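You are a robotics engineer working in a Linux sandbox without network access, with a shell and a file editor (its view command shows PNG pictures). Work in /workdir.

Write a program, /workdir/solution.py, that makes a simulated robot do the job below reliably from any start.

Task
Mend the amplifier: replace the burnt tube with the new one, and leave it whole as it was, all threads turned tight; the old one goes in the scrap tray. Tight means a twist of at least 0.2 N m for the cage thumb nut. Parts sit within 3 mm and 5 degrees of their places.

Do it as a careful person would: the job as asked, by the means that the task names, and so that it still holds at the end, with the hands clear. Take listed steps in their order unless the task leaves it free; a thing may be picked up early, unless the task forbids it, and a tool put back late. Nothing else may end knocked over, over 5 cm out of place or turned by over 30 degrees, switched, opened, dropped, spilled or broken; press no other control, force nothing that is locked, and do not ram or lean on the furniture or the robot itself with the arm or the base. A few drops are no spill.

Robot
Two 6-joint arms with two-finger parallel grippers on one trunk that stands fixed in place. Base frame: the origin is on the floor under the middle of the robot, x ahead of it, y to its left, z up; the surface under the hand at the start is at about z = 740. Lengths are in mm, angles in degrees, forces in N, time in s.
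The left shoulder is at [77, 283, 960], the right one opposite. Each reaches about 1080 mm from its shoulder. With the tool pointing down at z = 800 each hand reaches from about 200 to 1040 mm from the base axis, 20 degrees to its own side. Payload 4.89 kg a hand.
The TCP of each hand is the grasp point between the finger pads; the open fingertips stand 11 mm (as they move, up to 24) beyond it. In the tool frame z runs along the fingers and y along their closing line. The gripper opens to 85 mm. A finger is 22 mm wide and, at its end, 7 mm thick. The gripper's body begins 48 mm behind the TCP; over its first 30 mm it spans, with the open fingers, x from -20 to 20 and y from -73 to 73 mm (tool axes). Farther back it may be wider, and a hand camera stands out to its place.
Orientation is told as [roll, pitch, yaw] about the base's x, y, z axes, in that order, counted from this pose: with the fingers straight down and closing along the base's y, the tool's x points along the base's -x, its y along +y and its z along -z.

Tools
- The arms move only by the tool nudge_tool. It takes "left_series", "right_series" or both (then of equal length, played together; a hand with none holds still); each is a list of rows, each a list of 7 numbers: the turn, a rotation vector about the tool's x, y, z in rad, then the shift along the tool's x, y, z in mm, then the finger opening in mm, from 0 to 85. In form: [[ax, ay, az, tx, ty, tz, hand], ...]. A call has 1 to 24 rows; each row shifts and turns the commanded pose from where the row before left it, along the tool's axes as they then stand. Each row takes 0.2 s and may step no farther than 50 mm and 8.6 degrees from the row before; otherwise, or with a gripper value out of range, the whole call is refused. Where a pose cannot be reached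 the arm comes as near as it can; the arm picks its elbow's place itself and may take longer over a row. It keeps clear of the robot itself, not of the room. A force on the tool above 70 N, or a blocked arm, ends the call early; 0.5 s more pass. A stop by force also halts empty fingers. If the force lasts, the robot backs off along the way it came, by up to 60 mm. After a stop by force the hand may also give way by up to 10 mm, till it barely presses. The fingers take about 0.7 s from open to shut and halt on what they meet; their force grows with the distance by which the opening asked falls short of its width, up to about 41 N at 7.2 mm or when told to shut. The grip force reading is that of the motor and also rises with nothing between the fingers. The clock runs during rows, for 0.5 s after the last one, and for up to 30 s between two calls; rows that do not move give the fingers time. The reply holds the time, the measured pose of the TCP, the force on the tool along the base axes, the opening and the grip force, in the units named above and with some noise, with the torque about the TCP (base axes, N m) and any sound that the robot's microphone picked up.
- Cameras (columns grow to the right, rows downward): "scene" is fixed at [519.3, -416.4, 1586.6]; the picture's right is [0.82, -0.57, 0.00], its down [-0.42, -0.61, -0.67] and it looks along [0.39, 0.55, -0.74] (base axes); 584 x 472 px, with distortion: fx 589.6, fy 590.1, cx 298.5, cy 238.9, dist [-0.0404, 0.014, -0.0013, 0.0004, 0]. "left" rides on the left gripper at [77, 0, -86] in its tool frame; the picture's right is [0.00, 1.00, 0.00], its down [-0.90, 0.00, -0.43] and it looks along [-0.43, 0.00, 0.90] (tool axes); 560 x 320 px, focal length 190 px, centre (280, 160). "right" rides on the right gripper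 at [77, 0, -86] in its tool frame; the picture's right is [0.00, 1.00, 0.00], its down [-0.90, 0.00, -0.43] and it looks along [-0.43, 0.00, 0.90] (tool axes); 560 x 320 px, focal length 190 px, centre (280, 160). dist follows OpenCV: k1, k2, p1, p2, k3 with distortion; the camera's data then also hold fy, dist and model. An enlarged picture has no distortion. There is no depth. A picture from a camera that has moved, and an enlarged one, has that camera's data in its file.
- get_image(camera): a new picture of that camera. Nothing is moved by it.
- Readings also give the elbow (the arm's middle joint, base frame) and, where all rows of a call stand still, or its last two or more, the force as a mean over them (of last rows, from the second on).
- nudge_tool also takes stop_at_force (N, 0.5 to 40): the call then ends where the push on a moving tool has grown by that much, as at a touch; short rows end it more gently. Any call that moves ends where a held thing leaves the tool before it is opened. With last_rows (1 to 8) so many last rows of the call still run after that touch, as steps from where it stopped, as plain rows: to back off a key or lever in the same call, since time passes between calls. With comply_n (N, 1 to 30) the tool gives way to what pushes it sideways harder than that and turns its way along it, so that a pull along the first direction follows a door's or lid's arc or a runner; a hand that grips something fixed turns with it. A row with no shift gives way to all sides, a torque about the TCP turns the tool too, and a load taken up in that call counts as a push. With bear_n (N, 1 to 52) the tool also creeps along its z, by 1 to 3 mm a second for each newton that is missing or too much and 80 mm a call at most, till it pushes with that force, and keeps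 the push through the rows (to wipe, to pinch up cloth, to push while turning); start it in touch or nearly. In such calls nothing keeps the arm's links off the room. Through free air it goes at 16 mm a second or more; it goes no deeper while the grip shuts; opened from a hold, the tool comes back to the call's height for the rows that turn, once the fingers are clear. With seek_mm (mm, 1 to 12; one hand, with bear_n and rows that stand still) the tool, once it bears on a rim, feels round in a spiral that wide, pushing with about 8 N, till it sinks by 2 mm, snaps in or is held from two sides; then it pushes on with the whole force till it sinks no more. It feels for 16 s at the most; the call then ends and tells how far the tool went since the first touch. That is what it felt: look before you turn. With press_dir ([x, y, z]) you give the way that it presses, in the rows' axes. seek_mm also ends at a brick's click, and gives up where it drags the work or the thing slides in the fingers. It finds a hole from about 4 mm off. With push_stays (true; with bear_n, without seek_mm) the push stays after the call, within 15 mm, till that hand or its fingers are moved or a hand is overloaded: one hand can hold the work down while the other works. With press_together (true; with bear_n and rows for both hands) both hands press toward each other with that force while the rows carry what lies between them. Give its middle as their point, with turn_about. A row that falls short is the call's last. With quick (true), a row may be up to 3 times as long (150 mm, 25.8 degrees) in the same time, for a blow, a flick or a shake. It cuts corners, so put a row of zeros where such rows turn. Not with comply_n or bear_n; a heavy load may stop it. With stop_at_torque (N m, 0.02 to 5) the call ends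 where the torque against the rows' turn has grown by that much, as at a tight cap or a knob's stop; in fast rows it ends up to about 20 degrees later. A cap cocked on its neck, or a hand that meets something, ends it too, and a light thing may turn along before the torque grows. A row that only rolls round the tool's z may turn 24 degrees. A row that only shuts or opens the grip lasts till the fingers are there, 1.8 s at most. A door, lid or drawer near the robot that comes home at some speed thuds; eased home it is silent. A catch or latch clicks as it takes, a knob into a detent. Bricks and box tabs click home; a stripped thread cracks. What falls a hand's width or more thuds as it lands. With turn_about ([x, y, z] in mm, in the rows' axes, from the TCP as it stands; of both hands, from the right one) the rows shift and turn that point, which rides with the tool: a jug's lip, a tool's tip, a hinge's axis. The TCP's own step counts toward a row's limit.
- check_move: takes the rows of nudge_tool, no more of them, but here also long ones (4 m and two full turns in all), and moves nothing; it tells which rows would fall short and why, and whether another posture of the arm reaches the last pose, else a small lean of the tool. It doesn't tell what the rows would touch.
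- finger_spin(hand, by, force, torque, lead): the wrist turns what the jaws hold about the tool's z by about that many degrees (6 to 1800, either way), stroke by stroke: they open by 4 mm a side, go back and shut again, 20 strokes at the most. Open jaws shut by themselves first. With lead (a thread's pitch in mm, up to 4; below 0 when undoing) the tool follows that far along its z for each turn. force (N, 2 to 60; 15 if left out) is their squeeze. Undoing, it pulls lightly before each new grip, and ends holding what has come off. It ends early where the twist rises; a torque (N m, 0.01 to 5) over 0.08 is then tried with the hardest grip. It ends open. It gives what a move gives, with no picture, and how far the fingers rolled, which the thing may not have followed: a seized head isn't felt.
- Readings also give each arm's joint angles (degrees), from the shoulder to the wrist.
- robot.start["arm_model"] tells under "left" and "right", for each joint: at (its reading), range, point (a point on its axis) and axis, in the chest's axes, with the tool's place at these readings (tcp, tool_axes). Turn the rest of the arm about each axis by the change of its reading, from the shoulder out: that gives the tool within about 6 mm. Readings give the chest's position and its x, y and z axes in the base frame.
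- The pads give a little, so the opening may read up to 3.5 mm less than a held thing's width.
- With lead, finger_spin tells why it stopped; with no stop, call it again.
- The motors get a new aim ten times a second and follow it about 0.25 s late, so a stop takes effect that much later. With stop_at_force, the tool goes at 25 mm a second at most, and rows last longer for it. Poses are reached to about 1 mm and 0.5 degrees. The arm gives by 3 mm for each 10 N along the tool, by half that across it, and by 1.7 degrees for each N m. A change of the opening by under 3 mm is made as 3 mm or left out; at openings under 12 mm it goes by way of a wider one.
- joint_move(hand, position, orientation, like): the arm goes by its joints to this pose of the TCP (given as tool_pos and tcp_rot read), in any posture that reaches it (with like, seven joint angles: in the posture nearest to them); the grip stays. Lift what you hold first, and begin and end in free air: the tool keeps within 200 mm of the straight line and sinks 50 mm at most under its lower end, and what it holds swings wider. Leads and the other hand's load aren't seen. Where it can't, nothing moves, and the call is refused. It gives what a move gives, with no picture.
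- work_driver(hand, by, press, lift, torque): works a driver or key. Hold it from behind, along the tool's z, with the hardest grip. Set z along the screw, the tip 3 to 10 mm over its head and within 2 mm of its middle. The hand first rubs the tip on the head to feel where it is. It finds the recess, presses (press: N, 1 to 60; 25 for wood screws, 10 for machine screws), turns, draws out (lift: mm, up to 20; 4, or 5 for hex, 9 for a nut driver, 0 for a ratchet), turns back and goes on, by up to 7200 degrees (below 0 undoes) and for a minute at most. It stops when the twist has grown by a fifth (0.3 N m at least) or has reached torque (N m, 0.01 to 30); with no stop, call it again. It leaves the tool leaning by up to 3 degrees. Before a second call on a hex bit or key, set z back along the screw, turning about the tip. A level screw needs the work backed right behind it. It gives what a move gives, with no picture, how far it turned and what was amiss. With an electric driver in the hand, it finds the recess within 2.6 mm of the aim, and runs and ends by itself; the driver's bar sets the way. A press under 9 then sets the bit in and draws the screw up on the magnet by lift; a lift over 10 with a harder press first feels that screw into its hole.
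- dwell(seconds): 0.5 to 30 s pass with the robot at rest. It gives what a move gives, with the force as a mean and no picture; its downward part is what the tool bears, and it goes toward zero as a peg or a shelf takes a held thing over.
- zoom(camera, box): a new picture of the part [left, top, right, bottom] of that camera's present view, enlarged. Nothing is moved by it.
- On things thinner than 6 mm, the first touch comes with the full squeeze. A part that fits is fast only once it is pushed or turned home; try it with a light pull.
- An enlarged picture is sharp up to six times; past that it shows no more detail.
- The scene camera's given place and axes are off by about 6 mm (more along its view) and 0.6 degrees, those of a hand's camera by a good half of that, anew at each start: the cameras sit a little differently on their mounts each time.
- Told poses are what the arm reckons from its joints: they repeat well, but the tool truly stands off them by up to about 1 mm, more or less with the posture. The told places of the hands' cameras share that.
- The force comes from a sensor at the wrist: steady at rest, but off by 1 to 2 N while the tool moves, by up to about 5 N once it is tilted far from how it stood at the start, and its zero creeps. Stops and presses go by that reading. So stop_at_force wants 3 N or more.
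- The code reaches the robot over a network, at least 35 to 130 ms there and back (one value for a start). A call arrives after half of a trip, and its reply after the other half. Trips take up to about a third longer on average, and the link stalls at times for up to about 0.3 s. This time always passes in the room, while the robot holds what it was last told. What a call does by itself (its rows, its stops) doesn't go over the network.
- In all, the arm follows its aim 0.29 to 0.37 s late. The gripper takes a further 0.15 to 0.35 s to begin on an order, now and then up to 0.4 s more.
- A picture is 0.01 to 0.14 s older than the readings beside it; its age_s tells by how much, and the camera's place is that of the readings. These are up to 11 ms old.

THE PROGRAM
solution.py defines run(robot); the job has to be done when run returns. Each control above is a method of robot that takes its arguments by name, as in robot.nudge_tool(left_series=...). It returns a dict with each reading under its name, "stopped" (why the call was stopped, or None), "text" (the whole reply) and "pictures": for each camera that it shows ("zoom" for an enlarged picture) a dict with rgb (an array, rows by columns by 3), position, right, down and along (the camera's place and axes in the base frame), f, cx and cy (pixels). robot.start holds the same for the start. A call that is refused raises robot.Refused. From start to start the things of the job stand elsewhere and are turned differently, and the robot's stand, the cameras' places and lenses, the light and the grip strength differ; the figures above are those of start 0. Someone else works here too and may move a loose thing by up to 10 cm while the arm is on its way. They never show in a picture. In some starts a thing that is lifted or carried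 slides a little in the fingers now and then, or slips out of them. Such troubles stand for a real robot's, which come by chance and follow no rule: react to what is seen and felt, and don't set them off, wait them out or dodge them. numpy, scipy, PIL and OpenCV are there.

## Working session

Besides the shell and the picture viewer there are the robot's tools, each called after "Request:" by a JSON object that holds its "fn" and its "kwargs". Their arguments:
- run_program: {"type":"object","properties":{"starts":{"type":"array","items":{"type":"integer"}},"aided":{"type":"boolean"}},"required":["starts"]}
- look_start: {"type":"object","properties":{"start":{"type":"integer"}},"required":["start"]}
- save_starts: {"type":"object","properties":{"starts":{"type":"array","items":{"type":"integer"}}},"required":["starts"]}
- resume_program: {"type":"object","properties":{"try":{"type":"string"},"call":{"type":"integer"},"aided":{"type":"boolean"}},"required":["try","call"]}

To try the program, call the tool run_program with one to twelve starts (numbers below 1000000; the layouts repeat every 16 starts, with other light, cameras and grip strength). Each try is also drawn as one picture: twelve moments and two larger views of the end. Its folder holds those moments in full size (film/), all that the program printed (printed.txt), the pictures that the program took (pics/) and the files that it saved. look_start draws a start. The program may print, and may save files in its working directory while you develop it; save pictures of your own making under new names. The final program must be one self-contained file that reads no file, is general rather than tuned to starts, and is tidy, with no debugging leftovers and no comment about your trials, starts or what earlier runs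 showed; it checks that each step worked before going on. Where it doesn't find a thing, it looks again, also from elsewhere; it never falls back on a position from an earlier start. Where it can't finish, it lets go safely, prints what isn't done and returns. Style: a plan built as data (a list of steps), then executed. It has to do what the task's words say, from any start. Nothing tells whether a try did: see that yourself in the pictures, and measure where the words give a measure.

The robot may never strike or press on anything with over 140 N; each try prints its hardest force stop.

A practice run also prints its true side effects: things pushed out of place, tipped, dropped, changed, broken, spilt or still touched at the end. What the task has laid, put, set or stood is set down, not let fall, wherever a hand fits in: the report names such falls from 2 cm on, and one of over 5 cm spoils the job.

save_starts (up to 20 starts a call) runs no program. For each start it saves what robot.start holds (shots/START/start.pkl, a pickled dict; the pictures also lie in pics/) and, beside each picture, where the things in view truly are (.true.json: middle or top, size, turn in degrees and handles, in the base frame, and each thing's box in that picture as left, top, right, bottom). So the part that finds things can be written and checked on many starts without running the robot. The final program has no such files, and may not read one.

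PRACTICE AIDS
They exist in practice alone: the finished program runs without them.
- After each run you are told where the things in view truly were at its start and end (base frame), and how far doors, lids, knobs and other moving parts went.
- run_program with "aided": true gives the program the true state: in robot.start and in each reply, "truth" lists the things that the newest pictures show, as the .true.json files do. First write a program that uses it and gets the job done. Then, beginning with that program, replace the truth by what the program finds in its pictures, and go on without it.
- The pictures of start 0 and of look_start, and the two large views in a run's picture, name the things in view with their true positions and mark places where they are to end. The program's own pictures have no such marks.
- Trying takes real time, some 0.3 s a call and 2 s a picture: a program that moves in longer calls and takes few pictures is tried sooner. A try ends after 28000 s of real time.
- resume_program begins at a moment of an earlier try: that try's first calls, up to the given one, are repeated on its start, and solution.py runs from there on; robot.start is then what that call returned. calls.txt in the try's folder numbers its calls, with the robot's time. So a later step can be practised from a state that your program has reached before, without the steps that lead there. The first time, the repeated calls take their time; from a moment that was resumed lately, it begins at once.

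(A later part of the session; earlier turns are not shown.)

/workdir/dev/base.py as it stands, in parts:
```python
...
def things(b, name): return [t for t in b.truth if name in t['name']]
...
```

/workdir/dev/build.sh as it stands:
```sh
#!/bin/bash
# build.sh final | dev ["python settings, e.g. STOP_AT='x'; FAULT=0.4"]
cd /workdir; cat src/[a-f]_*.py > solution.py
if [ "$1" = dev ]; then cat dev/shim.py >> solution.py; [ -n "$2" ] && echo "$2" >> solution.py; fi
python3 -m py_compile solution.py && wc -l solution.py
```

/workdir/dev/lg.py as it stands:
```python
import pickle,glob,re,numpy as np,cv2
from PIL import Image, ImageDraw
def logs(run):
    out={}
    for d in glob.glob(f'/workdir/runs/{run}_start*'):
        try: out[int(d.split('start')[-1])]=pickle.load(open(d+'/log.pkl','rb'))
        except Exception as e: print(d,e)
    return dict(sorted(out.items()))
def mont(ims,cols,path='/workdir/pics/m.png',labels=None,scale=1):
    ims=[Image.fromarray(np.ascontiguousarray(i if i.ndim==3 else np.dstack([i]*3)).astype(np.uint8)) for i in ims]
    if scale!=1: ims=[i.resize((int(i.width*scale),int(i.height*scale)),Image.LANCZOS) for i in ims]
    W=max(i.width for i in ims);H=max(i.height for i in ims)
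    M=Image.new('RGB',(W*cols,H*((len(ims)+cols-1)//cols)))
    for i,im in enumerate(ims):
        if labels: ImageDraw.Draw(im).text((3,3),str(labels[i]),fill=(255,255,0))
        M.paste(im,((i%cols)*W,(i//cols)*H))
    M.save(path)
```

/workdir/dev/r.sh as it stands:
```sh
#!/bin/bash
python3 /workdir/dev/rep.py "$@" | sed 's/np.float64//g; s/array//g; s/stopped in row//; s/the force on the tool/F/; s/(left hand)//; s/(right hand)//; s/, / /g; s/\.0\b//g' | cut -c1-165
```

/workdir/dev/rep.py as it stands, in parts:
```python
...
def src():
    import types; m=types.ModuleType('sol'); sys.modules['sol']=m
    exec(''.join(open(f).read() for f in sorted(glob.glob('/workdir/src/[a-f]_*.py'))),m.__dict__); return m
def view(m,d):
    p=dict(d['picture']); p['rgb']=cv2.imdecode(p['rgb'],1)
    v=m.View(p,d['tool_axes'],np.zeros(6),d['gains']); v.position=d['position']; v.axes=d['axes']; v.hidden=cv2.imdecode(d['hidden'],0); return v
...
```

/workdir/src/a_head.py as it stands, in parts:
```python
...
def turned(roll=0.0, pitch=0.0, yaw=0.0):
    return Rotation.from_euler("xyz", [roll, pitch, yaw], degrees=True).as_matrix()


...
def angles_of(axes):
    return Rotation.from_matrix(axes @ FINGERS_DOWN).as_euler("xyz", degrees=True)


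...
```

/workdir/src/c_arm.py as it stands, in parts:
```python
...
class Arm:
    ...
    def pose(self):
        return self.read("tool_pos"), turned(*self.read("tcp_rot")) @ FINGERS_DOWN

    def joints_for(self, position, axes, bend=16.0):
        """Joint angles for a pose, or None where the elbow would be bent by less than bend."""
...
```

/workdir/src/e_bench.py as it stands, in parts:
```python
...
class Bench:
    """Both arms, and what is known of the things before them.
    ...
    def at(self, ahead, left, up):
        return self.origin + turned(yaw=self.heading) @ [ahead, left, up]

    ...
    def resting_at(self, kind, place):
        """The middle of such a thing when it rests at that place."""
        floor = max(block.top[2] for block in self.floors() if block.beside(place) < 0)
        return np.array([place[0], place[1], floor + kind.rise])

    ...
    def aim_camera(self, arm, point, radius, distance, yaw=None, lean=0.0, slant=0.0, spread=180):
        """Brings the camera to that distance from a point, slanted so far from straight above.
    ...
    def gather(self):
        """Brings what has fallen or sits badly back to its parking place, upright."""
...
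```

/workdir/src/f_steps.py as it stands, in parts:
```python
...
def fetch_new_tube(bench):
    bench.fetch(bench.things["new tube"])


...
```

```bash
cd /workdir; cat > dev/plan_test.py <<'EOF'
import sys; sys.path.insert(0,'/workdir/dev')
from rep import *
import itertools,time
m=src()
from scipy.spatial.transform import Rotation as Ro
class R:
    """kinematic mock"""
    class Refused(Exception): pass
    def __init__(s,k):
        s.start=pickle.load(open(f'/workdir/shots/{k}/start.pkl','rb')); s.r=dict(s.start); s.width=22; s.floor=None; s.rows=0
    def nudge_tool(s,**k):
        key=[a for a in k if a.endswith('series')][0]; h=key[:-7]; r=s.r=dict(s.r)
        p=np.array(r[h+'_tool_pos']); A=m.turned(*r[h+'_tcp_rot'])@m.FINGERS_DOWN; arm=getattr(s.b,h)
        for row in k[key]:
            assert np.linalg.norm(row[3:6])<=50 and (np.degrees(np.linalg.norm(row[:3]))<=8.6 or (abs(row[0])+abs(row[1])==0 and abs(row[2])<np.radians(24))),row
            p=p+A@row[3:6]; A=A@Ro.from_rotvec(row[:3]).as_matrix(); s.rows+=1
            if arm.joints_for(p,A,5) is None: print('      unreachable',p.round(),m.angles_of(A).round())
        r[h+'_tool_pos']=p; r[h+'_tcp_rot']=m.angles_of(A); r[h+'_width']=max(row[6],s.width); r['stopped']=None; r['text']=''
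        return r
def bench_of(run,k,step):
    l=logs(run)[k]; st=[e for e in l if e['t']=='step' and e['what']==step][0]['state']
    r=R(k); b=m.Bench(r); r.b=b; b.origin,b.heading=st['origin'],st['heading']
    for n,v in st['things'].items():
        t=b.things[n]; t.middle,t.heading,t.home,t.fitted=v[:4]
    g=b.grasp
    def grasp(arm,thing,position,axes,width=None,own_axes=None):
        r.width=width or thing.kind.width; print('   grasp',arm.hand,thing.name,position.round(),m.angles_of(axes).round(),width)
        return g(arm,thing,position,axes,width,own_axes)
    b.grasp=grasp
    rel=b.release
    def release(arm):
        print('   release',arm.pose[0].round(),m.angles_of(arm.pose[1]).round()); rel(arm)
    b.release=release
    def find(arm,thing,around=None,yaw=None,lean=0.):
        kind=thing.postures[0]
        b.aim_camera(arm,b.resting_at(kind,thing.middle),min(kind.radius+3,75),kind.distance,yaw,lean)
    b.find=find
    return b
if __name__=='__main__':
    b=bench_of('016',14,'fetch the new tube'); t0=time.time()
    m.fetch_new_tube(b); print(time.time()-t0)
    for k in (1,3,6,8,9):
        for name,kind in (('cage',m.CAGE_ON_SIDE),('can',m.CAN_LYING),('left nut',m.NUT_ON_EDGE)):
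            for hd in (0,180):
                b=bench_of('016',k,'pull the burnt tube'); t=b.things[name]; t.kind=kind; t.astray=True
                b.things['can'].middle=b.resting_at(m.CAN,b.at(-135,40,0))
                t.middle=b.resting_at(kind,b.at(-150,140,0) if name!='cage' else b.at(-150,200,0)); t.heading=70
                def pt(arm,thing):
                    thing.heading+=hd
                b.point_at_top=pt
                print(k,name,hd); t0=time.time()
                try: b.gather(); print('   ok',t.kind is t.postures[0],t.astray,round(time.time()-t0,1))
                except m.Trouble as e: print('   TROUBLE',e)
        if k==3: break
EOF
python3 dev/plan_test.py 2>&1 | head -120
```

```text
   grasp left new tube [861.  71. 772.] [   0.   10. -120.] 53.0
   release [660. 100. 744.] [   0.   -2. -150.]
2.4856135845184326
1 cage 0
   grasp left cage [719. 340. 791.] [ 0.  0. 70.] None
   release [694. 370. 773.] [ 0.  0. 90.]
   grasp left cage [694. 370. 791.] [ 0.  0. 90.] None
   release [713. 403. 771.] [ 66.  -0. 150.]
   ok True False 0.3
1 cage 180
   grasp left cage [719. 340. 791.] [ 0.  0. 70.] None
   release [694. 370. 773.] [ 0.  0. 90.]
   grasp left cage [694. 370. 791.] [ 0.  0. 90.] None
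   release [713. 403. 771.] [-66.   0. -30.]
   ok True False 0.3
1 can 0
   TROUBLE no hand can get at the can
1 can 180
   TROUBLE no hand can get at the can
1 left nut 0
   TROUBLE no hand can get at the left nut
1 left nut 180
   TROUBLE no hand can get at the left nut
3 cage 0
   grasp left cage [721. 390. 791.] [ 0.  0. 70.] None
   release [696. 420. 773.] [ 0.  0. 90.]
   grasp left cage [696. 420. 791.] [ 0.  0. 90.] None
   release [715. 452. 771.] [ 66.  -0. 150.]
   ok True False 0.3
3 cage 180
   grasp left cage [721. 390. 791.] [ 0.  0. 70.] None
   release [696. 420. 773.] [ 0.  0. 90.]
   grasp left cage [696. 420. 791.] [ 0.  0. 90.] None
   release [715. 452. 771.] [-66.   0. -30.]
   ok True False 0.3
3 can 0
   TROUBLE no hand can get at the can
3 can 180
   TROUBLE no hand can get at the can
3 left nut 0
   TROUBLE no hand can get at the left nut
3 left nut 180
   TROUBLE no hand can get at the left nut
```

```bash
cd /workdir; sed -i "s/b.at(-150,140,0) if name/b.at(-130,40 if name=='can' else -60,0) if name/; s/for k in (1,3,6,8,9)/for k in (1,3,6,8,9,10,11,13,15)/; /if k==3: break/d" dev/plan_test.py; python3 dev/plan_test.py 2>&1 | awk 'NR<=32 || /TROUBLE|unreach/' | head -70; python3 dev/plan_test.py | grep -c "ok True False"
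```

```text
   grasp left new tube [861.  71. 772.] [   0.   10. -120.] 53.0
   release [660. 100. 744.] [   0.   -2. -150.]
2.6174466609954834
1 cage 0
   grasp left cage [719. 340. 791.] [ 0.  0. 70.] None
   release [694. 370. 773.] [ 0.  0. 90.]
   grasp left cage [694. 370. 791.] [ 0.  0. 90.] None
   release [713. 403. 771.] [ 66.  -0. 150.]
   ok True False 0.3
1 cage 180
   grasp left cage [719. 340. 791.] [ 0.  0. 70.] None
   release [694. 370. 773.] [ 0.  0. 90.]
   grasp left cage [694. 370. 791.] [ 0.  0. 90.] None
   release [713. 403. 771.] [-66.   0. -30.]
   ok True False 0.3
1 can 0
   grasp left can [740. 180. 770.] [ 0.  0. 70.] None
   release [660.   0. 752.] [ 0.  0. 90.]
   grasp left can [660.  20. 769.] [ 0. 45. 90.] None
   release [735. 165. 772.] [ -0. -45.  90.]
   ok True False 0.4
1 can 180
   grasp left can [740. 180. 770.] [ 0.  0. 70.] None
   release [660.   0. 752.] [ 0.  0. 90.]
   grasp left can [660. -20. 769.] [  0.  45. -90.] None
   release [742. 193. 772.] [   0.  -45. -120.]
   ok True False 0.4
1 left nut 0
   grasp left left nut [740.  80. 769.] [ 0.  0. 70.] None
   release [660.   0. 751.] [ 0.  0. 90.]
   grasp left left nut [660.  20. 767.] [ 0. 45. 90.] None
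   release [837. 353. 759.] [ -0. -45. -60.]
54
```

```bash
cd /workdir; dev/build.sh dev
```

```text
1436 solution.py
```

Request:
{"fn": "run_program", "kwargs": {"starts": [0,2,4,14,5,12,13,22,23,24,25,30], "aided": true}}

```text
start 0: the program ran to its end; ended at 792 s after 313 calls; force stops 0; side effects: none; picture: runs/017_start0/film.png
truly, at the start (base frame, mm): black tube cage middle [870.0, 140.0, 836.0], turned -90.0 degrees; new tube middle [857.0, -137.0, 762.0], turned -41.0 degrees; red screening can middle [870.0, 140.0, 833.0], turned -90.0 degrees; cage thumb nut middle [870.0, 214.0, 879.0], turned -90.0 degrees; cage thumb nut middle [870.0, 66.0, 879.0], turned -90.0 degrees; amp scrap top [960.0, -150.0, 755.0], turned -90.0 degrees
truly, at the end (base frame, mm): black tube cage middle [870.0, 139.0, 836.0], turned -90.0 degrees; red screening can middle [870.0, 140.0, 833.0], turned -90.0 degrees; cage thumb nut middle [870.0, 214.0, 879.0], turned -156.0 degrees; cage thumb nut middle [870.0, 66.0, 879.0], turned -172.0 degrees; burnt tube middle [961.0, -150.0, 766.0], turned 0.0 degrees; amp scrap top [960.0, -150.0, 755.0], turned -90.0 degrees
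tighten the right nut: the fingers missed the right nut
withdraw the hands: the left hand did not get through
withdraw the hands: the left hand did not get through
withdraw the hands: the left hand did not get through
withdraw the hands: the left hand did not get through
withdraw the hands: the left hand did not get through
withdraw the hands: the left hand did not get through
withdraw the hands: the left hand did not get through
withdraw the hands: the left hand did not get through
Not done: withdraw the hands
withdraw the hands: the left hand did not get through
withdraw the hands: the left hand did not get through
withdraw the hands: the left hand did not get through
withdraw the hands: the left hand did not get through
withdraw the hands: the left hand did not get through
withdraw the hands: the left hand did not get through
withdraw the hands: the left hand did not get through
withdraw the hands: the left hand did not get through

start 2: the program ran to its end; ended at 2106 s after 779 calls; force stops 0; side effects: none; picture: runs/017_start2/film.png
truly, at the start (base frame, mm): black tube cage middle [870.0, 140.0, 836.0], turned -90.0 degrees; new tube middle [861.0, -121.0, 762.0], turned 38.0 degrees; red screening can middle [870.0, 140.0, 833.0], turned -90.0 degrees; cage thumb nut middle [870.0, 214.0, 879.0], turned -90.0 degrees; cage thumb nut middle [870.0, 66.0, 879.0], turned -90.0 degrees; amp scrap top [960.0, -150.0, 755.0], turned -90.0 degrees; amplifier chassis middle [895.0, 140.0, 818.0], turned -90.0 degrees; amplifier repair board middle [940.0, 140.0, 751.0], turned -90.0 degrees
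truly, at the end (base frame, mm): black tube cage middle [867.0, 139.0, 836.0], turned -90.0 degrees; red screening can middle [868.0, 139.0, 833.0], turned -90.0 degrees; cage thumb nut middle [867.0, 213.0, 879.0], turned -154.0 degrees; cage thumb nut middle [822.0, 337.0, 757.0], turned 36.0 degrees; burnt tube middle [960.0, -150.0, 766.0], turned 0.0 degrees; amp scrap top [960.0, -151.0, 755.0], turned -90.0 degrees
undo the right nut: the right nut has slipped from the fingers
undo the right nut: the fingers missed the right nut
undo the right nut: the right nut is not to be seen
put on the cage: the cage has slipped from the fingers
put on the cage: the cage has slipped from the fingers
put on the cage: the right hand finds no room to get there
tighten the right nut: the right nut does not come tight on the cage
tighten the right nut: the left hand did not get through
tighten the right nut: the right nut is not to be seen
tighten the right nut: the right nut does not come tight on the cage
tighten the right nut: the left hand did not get through
tighten the right nut: the right nut is not to be seen
tighten the right nut: the right nut does not come tight on the cage
tighten the right nut: the left hand did not get through
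Not done: tighten the right nut; withdraw the hands

start 4: the program ran to its end; ended at 855 s after 323 calls; force stops 0; side effects: none; picture: runs/017_start4/film.png
truly, at the start (base frame, mm): black tube cage middle [870.0, 140.0, 836.0], turned -90.0 degrees; new tube middle [808.0, -19.0, 762.0], turned 80.0 degrees; red screening can middle [870.0, 140.0, 833.0], turned -90.0 degrees; cage thumb nut middle [870.0, 214.0, 879.0], turned -90.0 degrees; cage thumb nut middle [870.0, 66.0, 879.0], turned -90.0 degrees; amp scrap top [951.0, -81.0, 755.0], turned -75.0 degrees
truly, at the end (base frame, mm): black tube cage middle [871.0, 140.0, 836.0], turned 90.0 degrees; red screening can middle [870.0, 140.0, 833.0], turned -90.0 degrees; cage thumb nut middle [870.0, 214.0, 879.0], turned -104.0 degrees; cage thumb nut middle [870.0, 66.0, 879.0], turned 115.0 degrees; burnt tube middle [952.0, -82.0, 766.0], turned -1.0 degrees; amp scrap top [951.0, -81.0, 755.0], turned -75.0 degrees
tighten the left nut: the left nut has slipped from the fingers
tighten the left nut: the left nut has slipped from the fingers
tighten the left nut: the left nut is not to be seen
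The amplifier is mended.

start 14: the program ran to its end; ended at 798 s after 344 calls; force stops 0; side effects: none; picture: runs/017_start14/film.png
truly, at the start (base frame, mm): black tube cage middle [870.0, 240.0, 836.0], turned -90.0 degrees; new tube middle [862.0, 73.0, 761.0], turned 61.0 degrees; red screening can middle [870.0, 240.0, 833.0], turned -90.0 degrees; cage thumb nut middle [870.0, 314.0, 879.0], turned -90.0 degrees; cage thumb nut middle [870.0, 166.0, 879.0], turned -90.0 degrees; amp scrap top [960.0, -50.0, 755.0], turned -90.0 degrees
truly, at the end (base frame, mm): black tube cage middle [868.0, 238.0, 836.0], turned 90.0 degrees; new tube middle [867.0, 239.0, 829.0], turned 155.0 degrees; red screening can middle [867.0, 239.0, 833.0], turned -90.0 degrees; cage thumb nut middle [867.0, 313.0, 879.0], turned 132.0 degrees; cage thumb nut middle [867.0, 165.0, 879.0], turned -161.0 degrees; burnt tube middle [957.0, -49.0, 765.0], turned 1.0 degrees; amp scrap top [960.0, -50.0, 755.0], turned -90.0 degrees; amplifier chassis middle [892.0, 239.0, 818.0], turned -90.0 degrees
The amplifier is mended.

start 5: the program ran to its end; ended at 736 s after 270 calls; force stops 0; side effects: none; picture: runs/017_start5/film.png
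truly, at the start (base frame, mm): black tube cage middle [870.0, 140.0, 836.0], turned -90.0 degrees; new tube middle [881.0, -18.0, 762.0], turned 11.0 degrees; red screening can middle [870.0, 140.0, 833.0], turned -90.0 degrees; cage thumb nut middle [870.0, 214.0, 879.0], turned -90.0 degrees; cage thumb nut middle [870.0, 66.0, 879.0], turned -90.0 degrees; amp scrap top [960.0, -150.0, 755.0], turned -90.0 degrees
truly, at the end (base frame, mm): black tube cage middle [870.0, 141.0, 836.0], turned -90.0 degrees; new tube middle [869.0, 140.0, 829.0], turned 165.0 degrees; red screening can middle [869.0, 140.0, 833.0], turned -90.0 degrees; cage thumb nut middle [870.0, 214.0, 879.0], turned 141.0 degrees; cage thumb nut middle [869.0, 66.0, 879.0], turned -165.0 degrees; burnt tube middle [960.0, -150.0, 766.0], turned 30.0 degrees; amp scrap top [960.0, -150.0, 755.0], turned -90.0 degrees
The amplifier is mended.

start 12: the program ran to its end; ended at 877 s after 399 calls; force stops 0; side effects: none; picture: runs/017_start12/film.png
truly, at the start (base frame, mm): black tube cage middle [870.0, 140.0, 836.0], turned -90.0 degrees; new tube middle [744.0, -60.0, 751.0], turned -11.0 degrees; red screening can middle [870.0, 140.0, 833.0], turned -90.0 degrees; cage thumb nut middle [870.0, 214.0, 879.0], turned -90.0 degrees; cage thumb nut middle [870.0, 66.0, 879.0], turned -90.0 degrees; amp scrap top [933.0, -105.0, 755.0], turned 82.0 degrees
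truly, at the end (base frame, mm): black tube cage middle [867.0, 139.0, 836.0], turned 90.0 degrees; new tube middle [867.0, 140.0, 829.0], turned -75.0 degrees; red screening can middle [867.0, 140.0, 833.0], turned -90.0 degrees; cage thumb nut middle [867.0, 214.0, 879.0], turned -158.0 degrees; cage thumb nut middle [867.0, 66.0, 879.0], turned 62.0 degrees; burnt tube middle [932.0, -106.0, 766.0], turned 30.0 degrees; amp scrap top [934.0, -106.0, 755.0], turned 82.0 degrees
The amplifier is mended.

start 13: the program ran to its end; ended at 748 s after 279 calls; force stops 0; side effects: none; picture: runs/017_start13/film.png
truly, at the start (base frame, mm): black tube cage middle [870.0, 140.0, 836.0], turned -90.0 degrees; new tube middle [775.0, 32.0, 751.0], turned -97.0 degrees; red screening can middle [870.0, 140.0, 833.0], turned -90.0 degrees; cage thumb nut middle [870.0, 214.0, 879.0], turned -90.0 degrees; cage thumb nut middle [870.0, 66.0, 879.0], turned -90.0 degrees; amp scrap top [960.0, -150.0, 755.0], turned -90.0 degrees
truly, at the end (base frame, mm): black tube cage middle [869.0, 140.0, 836.0], turned -90.0 degrees; new tube middle [870.0, 140.0, 829.0], turned 166.0 degrees; red screening can middle [870.0, 140.0, 833.0], turned -90.0 degrees; cage thumb nut middle [870.0, 214.0, 879.0], turned -157.0 degrees; cage thumb nut middle [870.0, 66.0, 879.0], turned -173.0 degrees; burnt tube middle [958.0, -151.0, 766.0], turned 0.0 degrees; amp scrap top [960.0, -150.0, 755.0], turned -90.0 degrees
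lay the burnt tube in the scrap tray: the fingers missed the burnt tube
The amplifier is mended.

start 22: the program ran to its end; ended at 868 s after 418 calls; force stops 0; side effects: none; picture: runs/017_start22/film.png
truly, at the start (base frame, mm): black tube cage middle [870.0, 140.0, 836.0], turned -90.0 degrees; new tube middle [835.0, -17.0, 762.0], turned -33.0 degrees; red screening can middle [870.0, 140.0, 833.0], turned -90.0 degrees; cage thumb nut middle [870.0, 214.0, 879.0], turned -90.0 degrees; cage thumb nut middle [870.0, 66.0, 879.0], turned -90.0 degrees; amp scrap top [960.0, -150.0, 755.0], turned -90.0 degrees; amplifier chassis middle [895.0, 140.0, 818.0], turned -90.0 degrees
truly, at the end (base frame, mm): black tube cage middle [744.0, 315.0, 776.0], turned 90.0 degrees; red screening can middle [870.0, 140.0, 833.0], turned -90.0 degrees; cage thumb nut middle [846.0, 339.0, 757.0], turned 153.0 degrees; cage thumb nut middle [846.0, 429.0, 757.0], turned 146.0 degrees; burnt tube middle [959.0, -151.0, 766.0], turned 29.0 degrees; amp scrap top [960.0, -150.0, 755.0], turned -90.0 degrees
put on the cage: the cage has slipped from the fingers
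put on the cage: the cage has slipped from the fingers
put on the cage: the cage is not to be seen
put on the cage: the cage is not to be seen
put on the cage: the cage is not to be seen
put on the cage: the cage is not to be seen
put on the cage: the cage is not to be seen
put on the cage: the cage is not to be seen
Not done: put on the cage; tighten the left nut; tighten the right nut; withdraw the hands

start 23: the program ran to its end; ended at 756 s after 285 calls; force stops 0; side effects: none; picture: runs/017_start23/film.png
truly, at the start (base frame, mm): black tube cage middle [870.0, 140.0, 836.0], turned -90.0 degrees; new tube middle [783.0, -3.0, 751.0], turned -92.0 degrees; red screening can middle [870.0, 140.0, 833.0], turned -90.0 degrees; cage thumb nut middle [870.0, 214.0, 879.0], turned -90.0 degrees; cage thumb nut middle [870.0, 66.0, 879.0], turned -90.0 degrees; amp scrap top [960.0, -150.0, 755.0], turned -90.0 degrees
truly, at the end (base frame, mm): black tube cage middle [870.0, 139.0, 836.0], turned 90.0 degrees; red screening can middle [870.0, 140.0, 833.0], turned -90.0 degrees; cage thumb nut middle [870.0, 214.0, 879.0], turned -154.0 degrees; cage thumb nut middle [869.0, 66.0, 879.0], turned 107.0 degrees; burnt tube middle [962.0, -151.0, 766.0], turned 0.0 degrees; amp scrap top [960.0, -150.0, 755.0], turned -90.0 degrees
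tighten the right nut: the right nut has slipped from the fingers
The amplifier is mended.

start 24: the program ran to its end; ended at 718 s after 256 calls; force stops 0; side effects: none; picture: runs/017_start24/film.png
truly, at the start (base frame, mm): black tube cage middle [870.0, 140.0, 836.0], turned -90.0 degrees; new tube middle [887.0, -112.0, 762.0], turned -55.0 degrees; cage thumb nut middle [870.0, 214.0, 879.0], turned -90.0 degrees; cage thumb nut middle [870.0, 66.0, 879.0], turned -90.0 degrees; amp scrap top [960.0, -150.0, 755.0], turned -90.0 degrees
truly, at the end (base frame, mm): black tube cage middle [870.0, 140.0, 836.0], turned 90.0 degrees; new tube middle [870.0, 140.0, 829.0], turned -102.0 degrees; red screening can middle [870.0, 140.0, 833.0], turned -90.0 degrees; cage thumb nut middle [870.0, 214.0, 879.0], turned -157.0 degrees; cage thumb nut middle [870.0, 66.0, 879.0], turned -174.0 degrees; burnt tube middle [963.0, -150.0, 766.0], turned 0.0 degrees; amp scrap top [960.0, -150.0, 755.0], turned -90.0 degrees
The amplifier is mended.

start 25: the program ran to its end; ended at 749 s after 275 calls; force stops 0; side effects: none; picture: runs/017_start25/film.png
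truly, at the start (base frame, mm): black tube cage middle [870.0, 140.0, 836.0], turned -90.0 degrees; new tube middle [849.0, -121.0, 762.0], turned -64.0 degrees; red screening can middle [870.0, 140.0, 833.0], turned -90.0 degrees; cage thumb nut middle [870.0, 214.0, 879.0], turned -90.0 degrees; cage thumb nut middle [870.0, 66.0, 879.0], turned -90.0 degrees; amp scrap top [932.0, -85.0, 755.0], turned -84.0 degrees
truly, at the end (base frame, mm): black tube cage middle [869.0, 139.0, 836.0], turned 90.0 degrees; new tube middle [870.0, 140.0, 829.0], turned -165.0 degrees; red screening can middle [870.0, 140.0, 833.0], turned -90.0 degrees; cage thumb nut middle [870.0, 214.0, 879.0], turned -153.0 degrees; cage thumb nut middle [870.0, 66.0, 879.0], turned -163.0 degrees; burnt tube middle [930.0, -86.0, 765.0], turned 180.0 degrees; amp scrap top [932.0, -85.0, 755.0], turned -84.0 degrees
lay the burnt tube in the scrap tray: the fingers missed the burnt tube
The amplifier is mended.

start 30: the program ran to its end; ended at 777 s after 296 calls; force stops 0; side effects: none; picture: runs/017_start30/film.png
truly, at the start (base frame, mm): black tube cage middle [870.0, 240.0, 836.0], turned -90.0 degrees; new tube middle [862.0, 73.0, 761.0], turned 61.0 degrees; red screening can middle [870.0, 240.0, 833.0], turned -90.0 degrees; cage thumb nut middle [870.0, 314.0, 879.0], turned -90.0 degrees; cage thumb nut middle [870.0, 166.0, 879.0], turned -90.0 degrees; amp scrap top [960.0, -50.0, 755.0], turned -90.0 degrees; amplifier chassis middle [895.0, 240.0, 818.0], turned -90.0 degrees
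truly, at the end (base frame, mm): black tube cage middle [870.0, 240.0, 836.0], turned 90.0 degrees; red screening can middle [870.0, 239.0, 833.0], turned -90.0 degrees; cage thumb nut middle [870.0, 313.0, 879.0], turned -161.0 degrees; cage thumb nut middle [870.0, 165.0, 879.0], turned -151.0 degrees; burnt tube middle [959.0, -52.0, 765.0], turned 0.0 degrees; amp scrap top [960.0, -51.0, 755.0], turned -90.0 degrees; amplifier chassis middle [895.0, 239.0, 818.0], turned -90.0 degrees
tighten the right nut: the right nut has slipped from the fingers
The amplifier is mended.
```

```bash
cd /workdir; dev/r.sh 017 0 285 303; echo; dev/r.sh 017 22 | grep -n -A22 "SLIP" | head -90
```

```text
285 751.4 l [2] [554.9 395.9 1005.3] [0 0 0.9] F [-0.2 -0.6 0.2] T 0.01 w 85.2  
   TROUBLE the left hand did not get through withdraw/rest/travel
286 753.1 l [5] [555.3 396.1 979.8] [0 0.1 0.9] F [-0.2 -0.4 0.4] T 0.04 w 85.2  
287 754.2 l [2] [555 395.9 1004.9] [0 0.1 0.9] F [0.1 -0.1 -0.1] T 0 w 85.2  
   TROUBLE the left hand did not get through withdraw/rest/travel
288 756 l [5] [555 395.7 979.7] [0 0.1 0.9] F [-0.2 -0.9 0.8] T 0.02 w 85.2  
289 757.1 l [2] [555.2 395.7 1005.1] [0 0.1 0.9] F [-0.2 -0.4 0.2] T 0.01 w 85.2  
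   TROUBLE the left hand did not get through withdraw/rest/travel
290 758.8 l [5] [555.1 395.8 980.1] [0 0.1 0.9] F [-0.2 -0.6 0.5] T 0.03 w 85.2  
291 760 l [2] [555.2 395.7 1005.3] [0 0.1 0.9] F [-0.1 -0.5 -0.1] T 0.01 w 85.2  
   TROUBLE the left hand did not get through withdraw/rest/travel
292 761.7 l [5] [555.3 395.8 979.8] [0 0.1 0.9] F [0.1 -0.4 0.8] T 0.03 w 85.2  
293 762.8 l [2] [555.5 395.8 1004.8] [0 0.1 0.9] F [-0.6 -0.5 0.1] T 0 w 85.2  
   TROUBLE the left hand did not get through withdraw/rest/travel
294 764.6 l [5] [555.6 395.6 980.2] [0 0 0.9] F [-0.2 -0.3 0.5] T 0.01 w 85.2  
295 765.7 l [2] [555.3 395.8 1004.8] [0 0.1 0.9] F [0 -0.7 0.1] T 0.02 w 85.2  
   TROUBLE the left hand did not get through withdraw/rest/travel
296 767.4 l [5] [555.3 395.9 980.3] [0 0.1 0.9] F [-0.6 -0.5 0.5] T 0.03 w 85.2  
297 768.6 l [2] [554.9 395.8 1005.1] [0 0 0.9] F [-0.3 -0.4 0.1] T 0 w 85.2  
   TROUBLE the left hand did not get through withdraw/rest/travel
== withdraw the hands 768.6
298 770.3 l [5] [555.4 395.8 980] [0 0.1 0.9] F [-0.3 -0.3 0.8] T 0.02 w 85.2  
299 771.5 l [2] [555 395.9 1004.5] [0 0.1 0.9] F [-0.4 -0.5 -0.1] T 0 w 85.2  
   TROUBLE the left hand did not get through withdraw/rest/travel
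300 773.2 l [5] [555.2 395.8 979.9] [0 0.1 0.9] F [0.2 -0.6 0.4] T 0.02 w 85.2  
301 774.3 l [2] [555 395.6 1005] [0 0.1 0.9] F [-0.1 -0.5 0.2] T 0 w 85.2  
   TROUBLE the left hand did not get through withdraw/rest/travel
302 776.1 l [5] [555.2 395.6 979.8] [0 0 0.9] F [-0.5 -0.6 0.8] T 0.04 w 85.2  
303 777.2 l [2] [554.8 395.8 1005.3] [0 0.1 0.9] F [0 -0.6 0.4] T -0.02 w 85.2  
   TROUBLE the left hand did not get through withdraw/rest/travel

221:   SLIP
222-       black tube cage [752 316 776] -87 0
223-       new tube [870 140 829] 166 0
224-       red screening can [870 140 833] -90 0
225-       cage thumb nut [846 339 757] 153 0
226-       cage thumb nut [846 429 757] 146 0
227-       burnt tube [959 -151 766] 29 90
228-       amp scrap [960 -150 755] -90 None
229-       amplifier chassis [895 140 818] -90 0
230-       amplifier repair board [940 140 751] -90 0
231-       tube amplifier leaflet [1199 137 873] -91 0
232-   TROUBLE the cage has slipped from the fingers put_on_cage/feel_in/travel/check_hold
233-202 509 l [16] [774.2 275.4 969.5] [-0.1 0 -0.1] F [-0.5 1 -0.1] T 0.01 w 84.9  
234-   spots black [([741. 352.]) ([750. 264.]) ([813.  46.]) ([782. 129.])]
235-   spots black [([752. 378.]) ([759. 253.]) ([792. 163.])]
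236-204 511.6 l [8] [816.6 253.3 883.2] [-0.1 11.9 -0.1] F [0.3 0.3 0.8] T 0.04 w 84.9  
237-   measure CAGE [759.4 253.1 813. ] -> [([715.44 251.54 813.04]) (-181) (0.24)] NONE ([752 316 776] -87 0)
238-   measure CAGE_ON_SIDE [759.4 253.1 792. ] -> [([721.04 231.54 792.04]) (-180.5) (0.21)] NONE ([752 316 776] -87 0)
239-207 515 l [9] [808.5 377.7 882.8] [-0.1 11.9 -0.1] F [0.5 -0.2 1] T 0.01 w 84.9  
240-   measure CAGE [751.9 377.6 813. ] -> [([751.14 331.24 813.04]) (-87) (0.26)] NONE ([752 316 776] -87 0)
241-   measure CAGE_ON_SIDE [751.9 377.6 792. ] -> [([703.94 371.24 792.04]) (-180) (0.21)] NONE ([752 316 776] -87 0)
242-210 519.4 l [14] [841.7 134.4 883.3] [0.1 12.1 -30] F [0 1 1.6] T 0.05 w 84.9  
243-   measure CAGE [792.4 163.1 813. ] -> [([815.64 191.94 813.04]) (-31.5) (0.31)] NONE ([752 316 776] -87 0)
--
279:   SLIP
280-       black tube cage [744 315 776] 90 0
281-       new tube [870 140 829] 166 0
282-       red screening can [870 140 833] -90 0
283-       cage thumb nut [846 339 757] 153 0
284-       cage thumb nut [846 429 757] 146 0
285-       burnt tube [959 -151 766] 29 90
286-       amp scrap [960 -150 755] -90 None
287-       amplifier chassis [895 140 818] -90 0
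288-       amplifier repair board [940 140 751] -90 0
289-       tube amplifier leaflet [1199 137 873] -91 0
290-   TROUBLE the cage has slipped from the fingers put_on_cage/feel_in/travel/check_hold
291-247 589.9 l [16] [559.3 400 980.5] [-0.2 -0.1 0.1] F [0.1 0.4 0.6] T -0.01 w 85.2  
292-248 597.3 r [24] [657.1 164.7 985.9] [-10.1 -9.1 50.7] F [0.5 0.9 -0.2] T -0.01 w 85.2  
293-249 599.4 r [7] [688 280.9 986.8] [-12.1 -11.6 62.3] F [0.7 0.4 0.6] T 0.01 w 85.2  
294-   spots black [([719. 340.]) ([756. 149.])]
295-   spots black [([741. 382.]) ([725. 251.]) ([780. 139.])]
296-251 605.4 r [24] [729.1 193.7 880.6] [-0.2 11.7 -87.6] F [0.8 0.2 0.3] T 0.01 w 85.2  
297-252 606.3 r [1] [729 193.9 880.9] [-0.1 11.7 -87.6] F [0.8 0.5 0.4] T 0.03 w 85.2  
298-   measure CAGE [724.7 251.3 813. ] -> [([744.69 245.66 813.04]) (-89) (0.34)] NONE ([744 315 776] 90 0)
299-   measure CAGE_ON_SIDE [724.7 251.3 792. ] -> [([755.09 256.86 792.04]) (-87.5) (0.4)] NONE ([744 315 776] 90 0)
300-255 610.5 r [10] [784.8 81.7 881.3] [-0.1 11.7 -87.6] F [0.5 1 0.1] T 0.01 w 85.2  
301-   measure CAGE [780.2 138.8 813. ] -> [([786.59 133.96 813.04]) (-88.5) (0.33)] NONE ([744 315 776] 90 0)
```

```bash
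cd /workdir; dev/r.sh 017 0 262 284 | cut -c1-150; cat > dev/v.py <<'EOF'
import sys; sys.path.insert(0,'/workdir/dev')
from rep import *
# v.py RUN START n1 n2 ... : pictures of these calls
m=src(); l=logs(sys.argv[1])[int(sys.argv[2])]; ims=[];labs=[]
for n in map(int,sys.argv[3:]):
    e=[e for e in l if e['n']>=n and 'view' in e][0]; v=view(m,e['view'])
    im=np.array(v.picture['rgb']); im=cv2.resize(im,(560,int(560*im.shape[0]/im.shape[1]))); ims.append(im); labs.append(f"{e['n']} {e['t']} {e.get('name','')}")
mont(ims,2 if len(ims)<5 else 3,labels=labs,scale=1 if len(ims)<5 else .75)
EOF
python3 dev/v.py 017 22 203 205 208 250 253 256
```

```text
262 665.1 l [6 4] [870.8 64.7 904.9] [-0.2 0 138] F [0.1 0.1 0.9] T -0.05 w 24.8  5 : F changed  
263 667.6 l [4] [870.8 64.7 905] [-0.2 0 137.9] F [-0.1 -0.2 0.7] T 0.01 w 24.8  
264 671 l [13 0.12] [871.3 66 904.1] [-0.1 0.4 -162.1] F [4.3 1.5 0.4] T 0.06 w 24  
265 676.7 l [16] [870.7 65 904.3] [0 0.2 137.9] F [1.5 1.4 0.7] T 0.04 w 25.6  
266 680 l [13 0.12] [870.9 65.8 903.4] [0.1 0.2 -162.4] F [-2 3.4 0.4] T 0.03 w 25.6  
267 685.2 l [16] [870.7 64.6 903.3] [-0.1 0 137.7] F [-0.1 -0.1 0.4] T 0.03 w 25.6  
268 689.4 l [13 0.12] [871 65.9 902.4] [-0.1 0.4 -162.2] F [1.8 1.9 0.3] T 0.06 w 25.6  
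269 694.7 l [16] [870.7 64.9 902.8] [-0.1 0 137.7] F [0 -0.1 0.3] T 0.04 w 24  
270 698.1 l [13 0.12] [870.8 65.7 901.9] [-0.2 0.2 -162.2] F [2.3 1.2 0.3] T 0.04 w 24  
271 703.2 l [16] [870.7 65.2 902] [-0.1 0.1 138] F [0.5 0.2 0.6] T 0.04 w 25.6  
272 706.6 l [13 0.12] [870.7 65.7 900.9] [0.1 0 -162] F [1.4 1.4 0.4] T 0.06 w 25.6  
273 711.8 l [16] [870.7 65 900.8] [0 0.1 137.8] F [0.1 -0.8 0.9] T 0.04 w 25.6  
274 715.5 l [13 0.12] [870.8 65.7 900.1] [0.1 0.1 -162] F [-1.3 -0.4 0.5] T 0.04 w 25.6  
275 720.8 l [16] [870.6 65.2 900.2] [0 0 137.7] F [-0.3 -0.5 0.2] T 0.02 w 24  
276 726.4 l [24 0.12] [870 66.1 899.7] [-0.1 -0.1 -51.6] F [-2.5 1.2 0.7] T 0.06 w 24  
277 730.8 l [14 0.12] [870.7 65.5 899.4] [0 -0.1 -161.8] F [1.2 1.8 -1.2] T -0.01 w 24  
278 737.1 l [16] [870.6 65 900.5] [0 0.1 138.2] F [-0.1 -0.4 2.7] T 0.03 w 25.6  
279 739.7 l [24 0.12] [869.9 64.9 900] [0 0.1 68.8] F [0.2 -1 1.8] T -0.01 w 24.8  11 : the torque grew by the amount 
280 740.7 l [1] [869.9 64.9 900] [0 0.1 69.1] F [-0.7 -0.3 1.1] T 0.35 w 24.8  
281 742 l [1] [869.9 64.9 900.1] [0 0.1 68.6] F [0 -0.5 0.4] T 0.02 w 37.6  
== withdraw the hands 742
282 747.4 l [23] [555.2 395.9 980.2] [0 0 0.9] F [0 -0.8 0.4] T 0.02 w 85.2  
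283 748.5 l [2] [554.7 396 1005.1] [0 0.1 0.9] F [-0.2 -0.4 0.2] T 0.01 w 85.2  
   TROUBLE the left hand did not get through withdraw/rest/travel
284 750.2 l [5] [555.3 396 980.1] [0 0.1 0.9] F [0 -0.7 0.2] T 0.05 w 85.2  
```

View /workdir/pics/m.png

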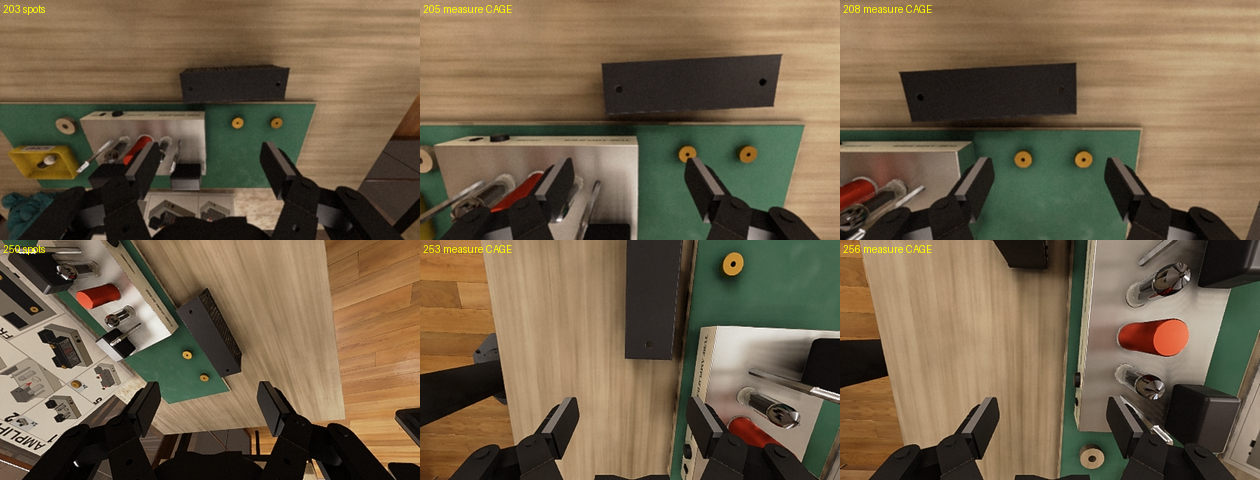

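```bash
cd /workdir; dev/r.sh 017 2 | grep -v "^[0-9]" | grep -v -E "amplifier|leaflet|amp scrap" | sed -n 28,150p | cut -c1-150
```

```text
   spots yellow [([ 934. -128.])]
   spots yellow [([ 958. -127.])]
   measure TRAY [ 957.9 -126.7  778.4] -> [([ 960.97 -150.24  778.38]) (-90) (0.87)] ok ([960 -150 755] -90 None)
   measure TRAY [ 961.  -150.2  778.4] -> [([ 960.97 -151.    778.38]) (-90) (0.87)] ok ([960 -150 755] -90 None)
   spots grey [([805. 123.]) ([807.  -7.]) ([894. 149.]) ([ 879. -288.])]
   spots grey [([861.  23.]) ([820. 105.]) ([820. 134.]) ([ 841. -112.])]
   spots grey [([ 864. -126.]) ([801. -15.]) ([799. 101.]) ([801. -60.])]
   measure NEW_TUBE [ 864.  -125.6  761.4] -> [([ 860.67 -122.63  761.38]) (128.5) (1.06)] ok ([861 -121 762] 38 90)
== undo the left nut 93.1
== undo the right nut 184.8
   SLIP
       black tube cage [870 140 836] -90 0
       new tube [862 -121 762] 38 90
       red screening can [870 140 833] -90 0
       cage thumb nut [845 339 757] 153 0
       cage thumb nut [842 295 763] 120 90
   TROUBLE the right nut has slipped from the fingers undo_nut/park/set_down/travel/check_hold
   spots brass [([774. 164.]) ([769. 374.]) ([771. 235.]) ([765. 475.])]
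   spots brass [([834. 335.]) ([952. 524.]) ([832. 299.]) ([924. 493.])]
   spots brass [([843. 295.]) ([978. 551.]) ([730. 514.]) ([861. 526.])]
   measure NUT [842.9 294.7 763.4] -> [([836.72 294.09 763.38]) (11.77)] ok ([842 295 763] 120 90)
   TROUBLE the fingers missed the right nut gather/fetch/pick_anyhow/pick/grasp
   spots brass [([710. 224.]) ([761. 320.]) ([895. 320.]) ([793. 429.])]
   spots brass [([812. 332.]) ([746. 165.]) ([698. 206.]) ([806. 132.])]
   spots brass [([842. 296.]) ([901. 524.]) ([941. 524.]) ([772. 125.])]
   spots brass [([788. 394.]) ([839. 394.]) ([939. 329.]) ([678. 188.])]
   spots brass [([1026.  380.]) ([828. 317.]) ([633. 175.]) ([722.  56.])]
   spots brass [([839. 298.]) ([605. 167.]) ([720.  11.]) ([683. 314.])]
   measure NUT [604.7 167.1 752.4] -> None NONE ([837 293 763] 89 90)
   measure NUT_ON_EDGE [604.7 167.1 751.9] -> [([589.42 180.29 751.88]) (-125.5) (0.14)] NONE ([837 293 763] 89 90)
   measure NUT [720.2  11.1 752.4] -> None NONE ([837 293 763] 89 90)
   measure NUT_ON_EDGE [720.2  11.1 751.9] -> [([701.02  19.49 751.88]) (-126) (0.16)] NONE ([837 293 763] 89 90)
   TROUBLE the right nut is not to be seen gather/fetch/find
   spots brass [([895.  65.]) ([769. 128.]) ([873. 429.]) ([814. 102.])]
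   spots brass [([832. 332.]) ([933. 491.]) ([729. 461.]) ([850. 483.])]
   spots brass [([963. 524.]) ([874. 524.]) ([928. 524.]) ([838. 296.])]
   measure NUT [874.2 523.6 752.4] -> None NONE ([845 339 757] 153 0)
   measure NUT_ON_EDGE [874.2 523.6 751.9] -> [([855.02 522.09 751.88]) (-90) (0.18)] NONE ([845 339 757] 153 0)
   measure NUT [895.2  64.6 885.4] -> None NONE ([837 293 763] 89 90)
   measure NUT_ON_EDGE [895.2  64.6 884.9] -> [([900.32  46.89 884.88]) (-104) (0.05)] NONE ([837 293 763] 89 90)
   measure NUT [928.2 523.6 752.4] -> None NONE ([845 339 757] 153 0)
   measure NUT_ON_EDGE [928.2 523.6 751.9] -> [([915.62 528.09 751.88]) (-181) (0.16)] NONE ([845 339 757] 153 0)
   measure NUT [962.7 523.6 752.4] -> None NONE ([845 339 757] 153 0)
   measure NUT_ON_EDGE [962.7 523.6 751.9] -> [([944.72 528.39 751.88]) (-179) (0.16)] NONE ([845 339 757] 153 0)
   spots brass [([574. 383.]) ([719. 126.]) ([655. 524.]) ([716. 329.])]
   spots brass [([814. 324.]) ([535. 414.]) ([520. 444.]) ([749. 375.])]
   spots brass [([842. 294.]) ([518. 414.]) ([773. 408.]) ([586. 299.])]
   measure NUT [842.2 294.1 763.4] -> None NONE ([837 293 763] 89 90)
   measure NUT_ON_EDGE [842.2 294.1 762.9] -> [([835.92 293.49 762.88]) (-182) (0.74)] ok ([837 293 763] 89 90)
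   spots brass [([ 569. -153.]) ([682. -28.]) ([ 697. -139.]) ([680.  29.])]
   spots brass [([731.  54.]) ([733. -55.]) ([ 761. -205.]) ([811. -52.])]
   spots brass [([766.  72.]) ([767. -73.]) ([ 775. -229.]) ([767. 209.])]
   measure NUT [765.6  72.1 752.4] -> None NONE ([660 -1 752] 0 90)
   measure NUT_ON_EDGE [765.6  72.1 751.9] -> [([784.5   90.7  751.88]) (-120) (0.16)] NONE ([660 -1 752] 0 90)
   measure NUT [767.1 -73.4 752.4] -> None NONE ([660 -1 752] 0 90)
   measure NUT_ON_EDGE [767.1 -73.4 751.9] -> [([784.8  -54.2  751.88]) (-120.5) (0.17)] NONE ([660 -1 752] 0 90)
   measure NUT [ 774.6 -229.4  752.4] -> None NONE ([660 -1 752] 0 90)
   measure NUT_ON_EDGE [ 774.6 -229.4  751.9] -> [([ 760.8  -248.3   751.88]) (-61) (0.15)] NONE ([660 -1 752] 0 90)
   spots brass [([752. -94.]) ([369. 182.]) ([374.   2.]) ([402. -15.])]
   spots brass [([353.   2.]) ([567. 162.]) ([396.  17.]) ([422. 189.])]
   spots brass [([320.  11.]) ([732. 131.]) ([372.  32.]) ([578. 218.])]
   measure NUT [732.1 130.6 752.4] -> None NONE ([660 -1 752] 0 90)
   measure NUT_ON_EDGE [732.1 130.6 751.9] -> [([741.4  149.8  751.88]) (-181) (0.12)] NONE ([660 -1 752] 0 90)
   measure NUT [655.6 174.1 752.4] -> None NONE ([660 -1 752] 0 90)
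   measure NUT_ON_EDGE [655.6 174.1 751.9] -> [([653.8  154.9  751.88]) (-178) (0.1)] NONE ([660 -1 752] 0 90)
   measure NUT [577.6 217.6 752.4] -> None NONE ([660 -1 752] 0 90)
   measure NUT_ON_EDGE [577.6 217.6 751.9] -> [([579.7  236.8  751.88]) (-179) (0.09)] NONE ([660 -1 752] 0 90)
   spots brass [([ 454. -184.]) ([664.  41.]) ([ 558. -257.]) ([ 663. -130.])]
   spots brass [([ 421. -193.]) ([ 390. -224.]) ([ 724. -146.]) ([ 688. -277.])]
   spots brass [([ 390. -203.]) ([ 763. -157.]) ([661.   1.]) ([ 715. -326.])]
   measure NUT [6.611e+02 6.000e-01 7.524e+02] -> None NONE ([660 -1 752] 0 90)
   measure NUT_ON_EDGE [6.611e+02 6.000e-01 7.519e+02] -> [([660.8   -1.5  751.88]) (-89.5) (0.45)] ok ([660 -1 752] 0 90)
== take off the cage 455
== take off the screening can 476.9
== pull the burnt tube 496.6
== lay the burnt tube in the scrap tray 517.9
   measure TRAY [ 961.  -151.   778.4] -> [([ 960.97 -151.    778.38]) (-90) (0.87)] ok ([960 -150 755] -90 None)
   measure BURNT_TUBE [ 6.594e+02 -4.000e-01  7.504e+02] -> [([ 6.5733e+02 -1.2000e-01  7.5038e+02]) (90.5) (0.85)] ok ([657 1 751] 0 90)
   measure TRAY [ 961.  -151.   778.4] -> [([ 960.97 -151.    778.38]) (-90) (0.88)] ok ([960 -150 755] -90 None)
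   measure BURNT_TUBE [ 960.7 -150.2  761.4] -> [([ 960.7  -149.88  761.38]) (92.5) (0.83)] ok ([961 -150 766] 0 90)
== fetch the new tube 557.9
   measure NEW_TUBE [ 860.7 -122.6  761.4] -> [([ 861.87 -121.73  761.38]) (128) (1.05)] ok ([862 -121 762] 38 90)
== plug in the new tube 578.6
   measure NEW_TUBE [ 6.599e+02 -5.000e-01  7.504e+02] -> [([662.63  -1.74 750.38]) (90) (0.89)] ok ([662 0 751] 0 90)
== put on the screening can 615.6
   measure CAN [734.2 179.2 801.4] -> [([733.72 179.32 801.38]) (14.08)] ok ([734 180 771] -90 0)
   measure CAN [869.7 139.3 863.4] -> [([867.25 139.6  863.38]) (13.54)] ok ([868 140 833] -90 0)
== put on the cage 676.1
   measure CAGE [694.5 369.7 812.4] -> [([694.48 368.94 812.38]) (-90) (0.7)] ok ([695 370 776] -90 0)
   SLIP
       black tube cage [667 214 766] 89 90
       red screening can [868 140 833] -90 0
       cage thumb nut [845 339 757] 153 0
       cage thumb nut [846 430 757] 66 180
       burnt tube [961 -150 766] 0 90
       scrap tray [960 -150 765] -90 0
   TROUBLE the cage has slipped from the fingers put_on_cage/feel_in/travel/check_hold
   spots black [([719. 232.]) ([916.  -2.]) ([823. 286.])]
   spots black [([709. 244.]) ([940. -43.])]
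   measure CAGE [708.6 243.6 812.4] -> [([664.65 206.85 812.38]) (-91) (0.44)] NONE ([667 214 766] 89 90)
   measure CAGE_ON_SIDE [708.6 243.6 791.4] -> [([667.05 213.25 791.38]) (-91) (0.77)] ok ([667 214 766] 89 90)
   measure CAGE [667.  213.2 812.4] -> [([660.65 202.85 812.38]) (-91) (0.43)] NONE ([667 214 766] 89 90)
   measure CAGE_ON_SIDE [667.  213.2 791.4] -> [([667.05 213.25 791.38]) (-91) (0.84)] ok ([667 214 766] 89 90)
   SLIP
       black tube cage [703 217 766] 68 90
       red screening can [868 140 833] -90 0
       cage thumb nut [845 339 757] 153 0
       cage thumb nut [846 430 757] 66 180
       burnt tube [961 -150 766] 0 90
   TROUBLE the cage has slipped from the fingers gather/fetch/park/set_down/travel/check_hold
   spots black [([690. 261.]) ([660. 187.])]
   spots black [([711. 273.]) ([669. 169.])]
   measure CAGE [669.  169.3 812.4] -> [([701.   199.71 812.38]) (-111.5) (0.43)] NONE ([703 217 766] 68 90)
   measure CAGE_ON_SIDE [669.  169.3 791.4] -> [([702.6  216.51 791.38]) (-111.5) (0.76)] ok ([703 217 766] 68 90)
   measure CAGE [702.6 216.5 812.4] -> [([713.   224.51 812.38]) (-111.5) (0.43)] NONE ([703 217 766] 68 90)
   measure CAGE_ON_SIDE [702.6 216.5 791.4] -> [([702.6  217.31 791.38]) (-111.5) (0.69)] ok ([703 217 766] 68 90)
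   TROUBLE the right hand finds no room to get there gather/fetch/park/set_down/choose
   spots black [([676. 172.]) ([704. 245.]) ([875. -13.]) ([770. 101.])]
   spots black [([678. 161.]) ([722. 269.])]
   measure CAGE [722.  269.4 812.4] -> [([750.   231.8  812.38]) (-151) (0.25)] NONE ([703 217 766] 68 90)
   measure CAGE_ON_SIDE [722.  269.4 791.4] -> [([705.2  223.8  791.38]) (-112) (0.39)] NONE ([703 217 766] 68 90)
   measure CAGE [678.5 161.4 812.4] -> [([724.9  120.6  812.38]) (-28.5) (0.2)] NONE ([703 217 766] 68 90)
   measure CAGE_ON_SIDE [678.5 161.4 791.4] -> [([700.1  209.4  791.38]) (-111.5) (0.43)] NONE ([703 217 766] 68 90)
```

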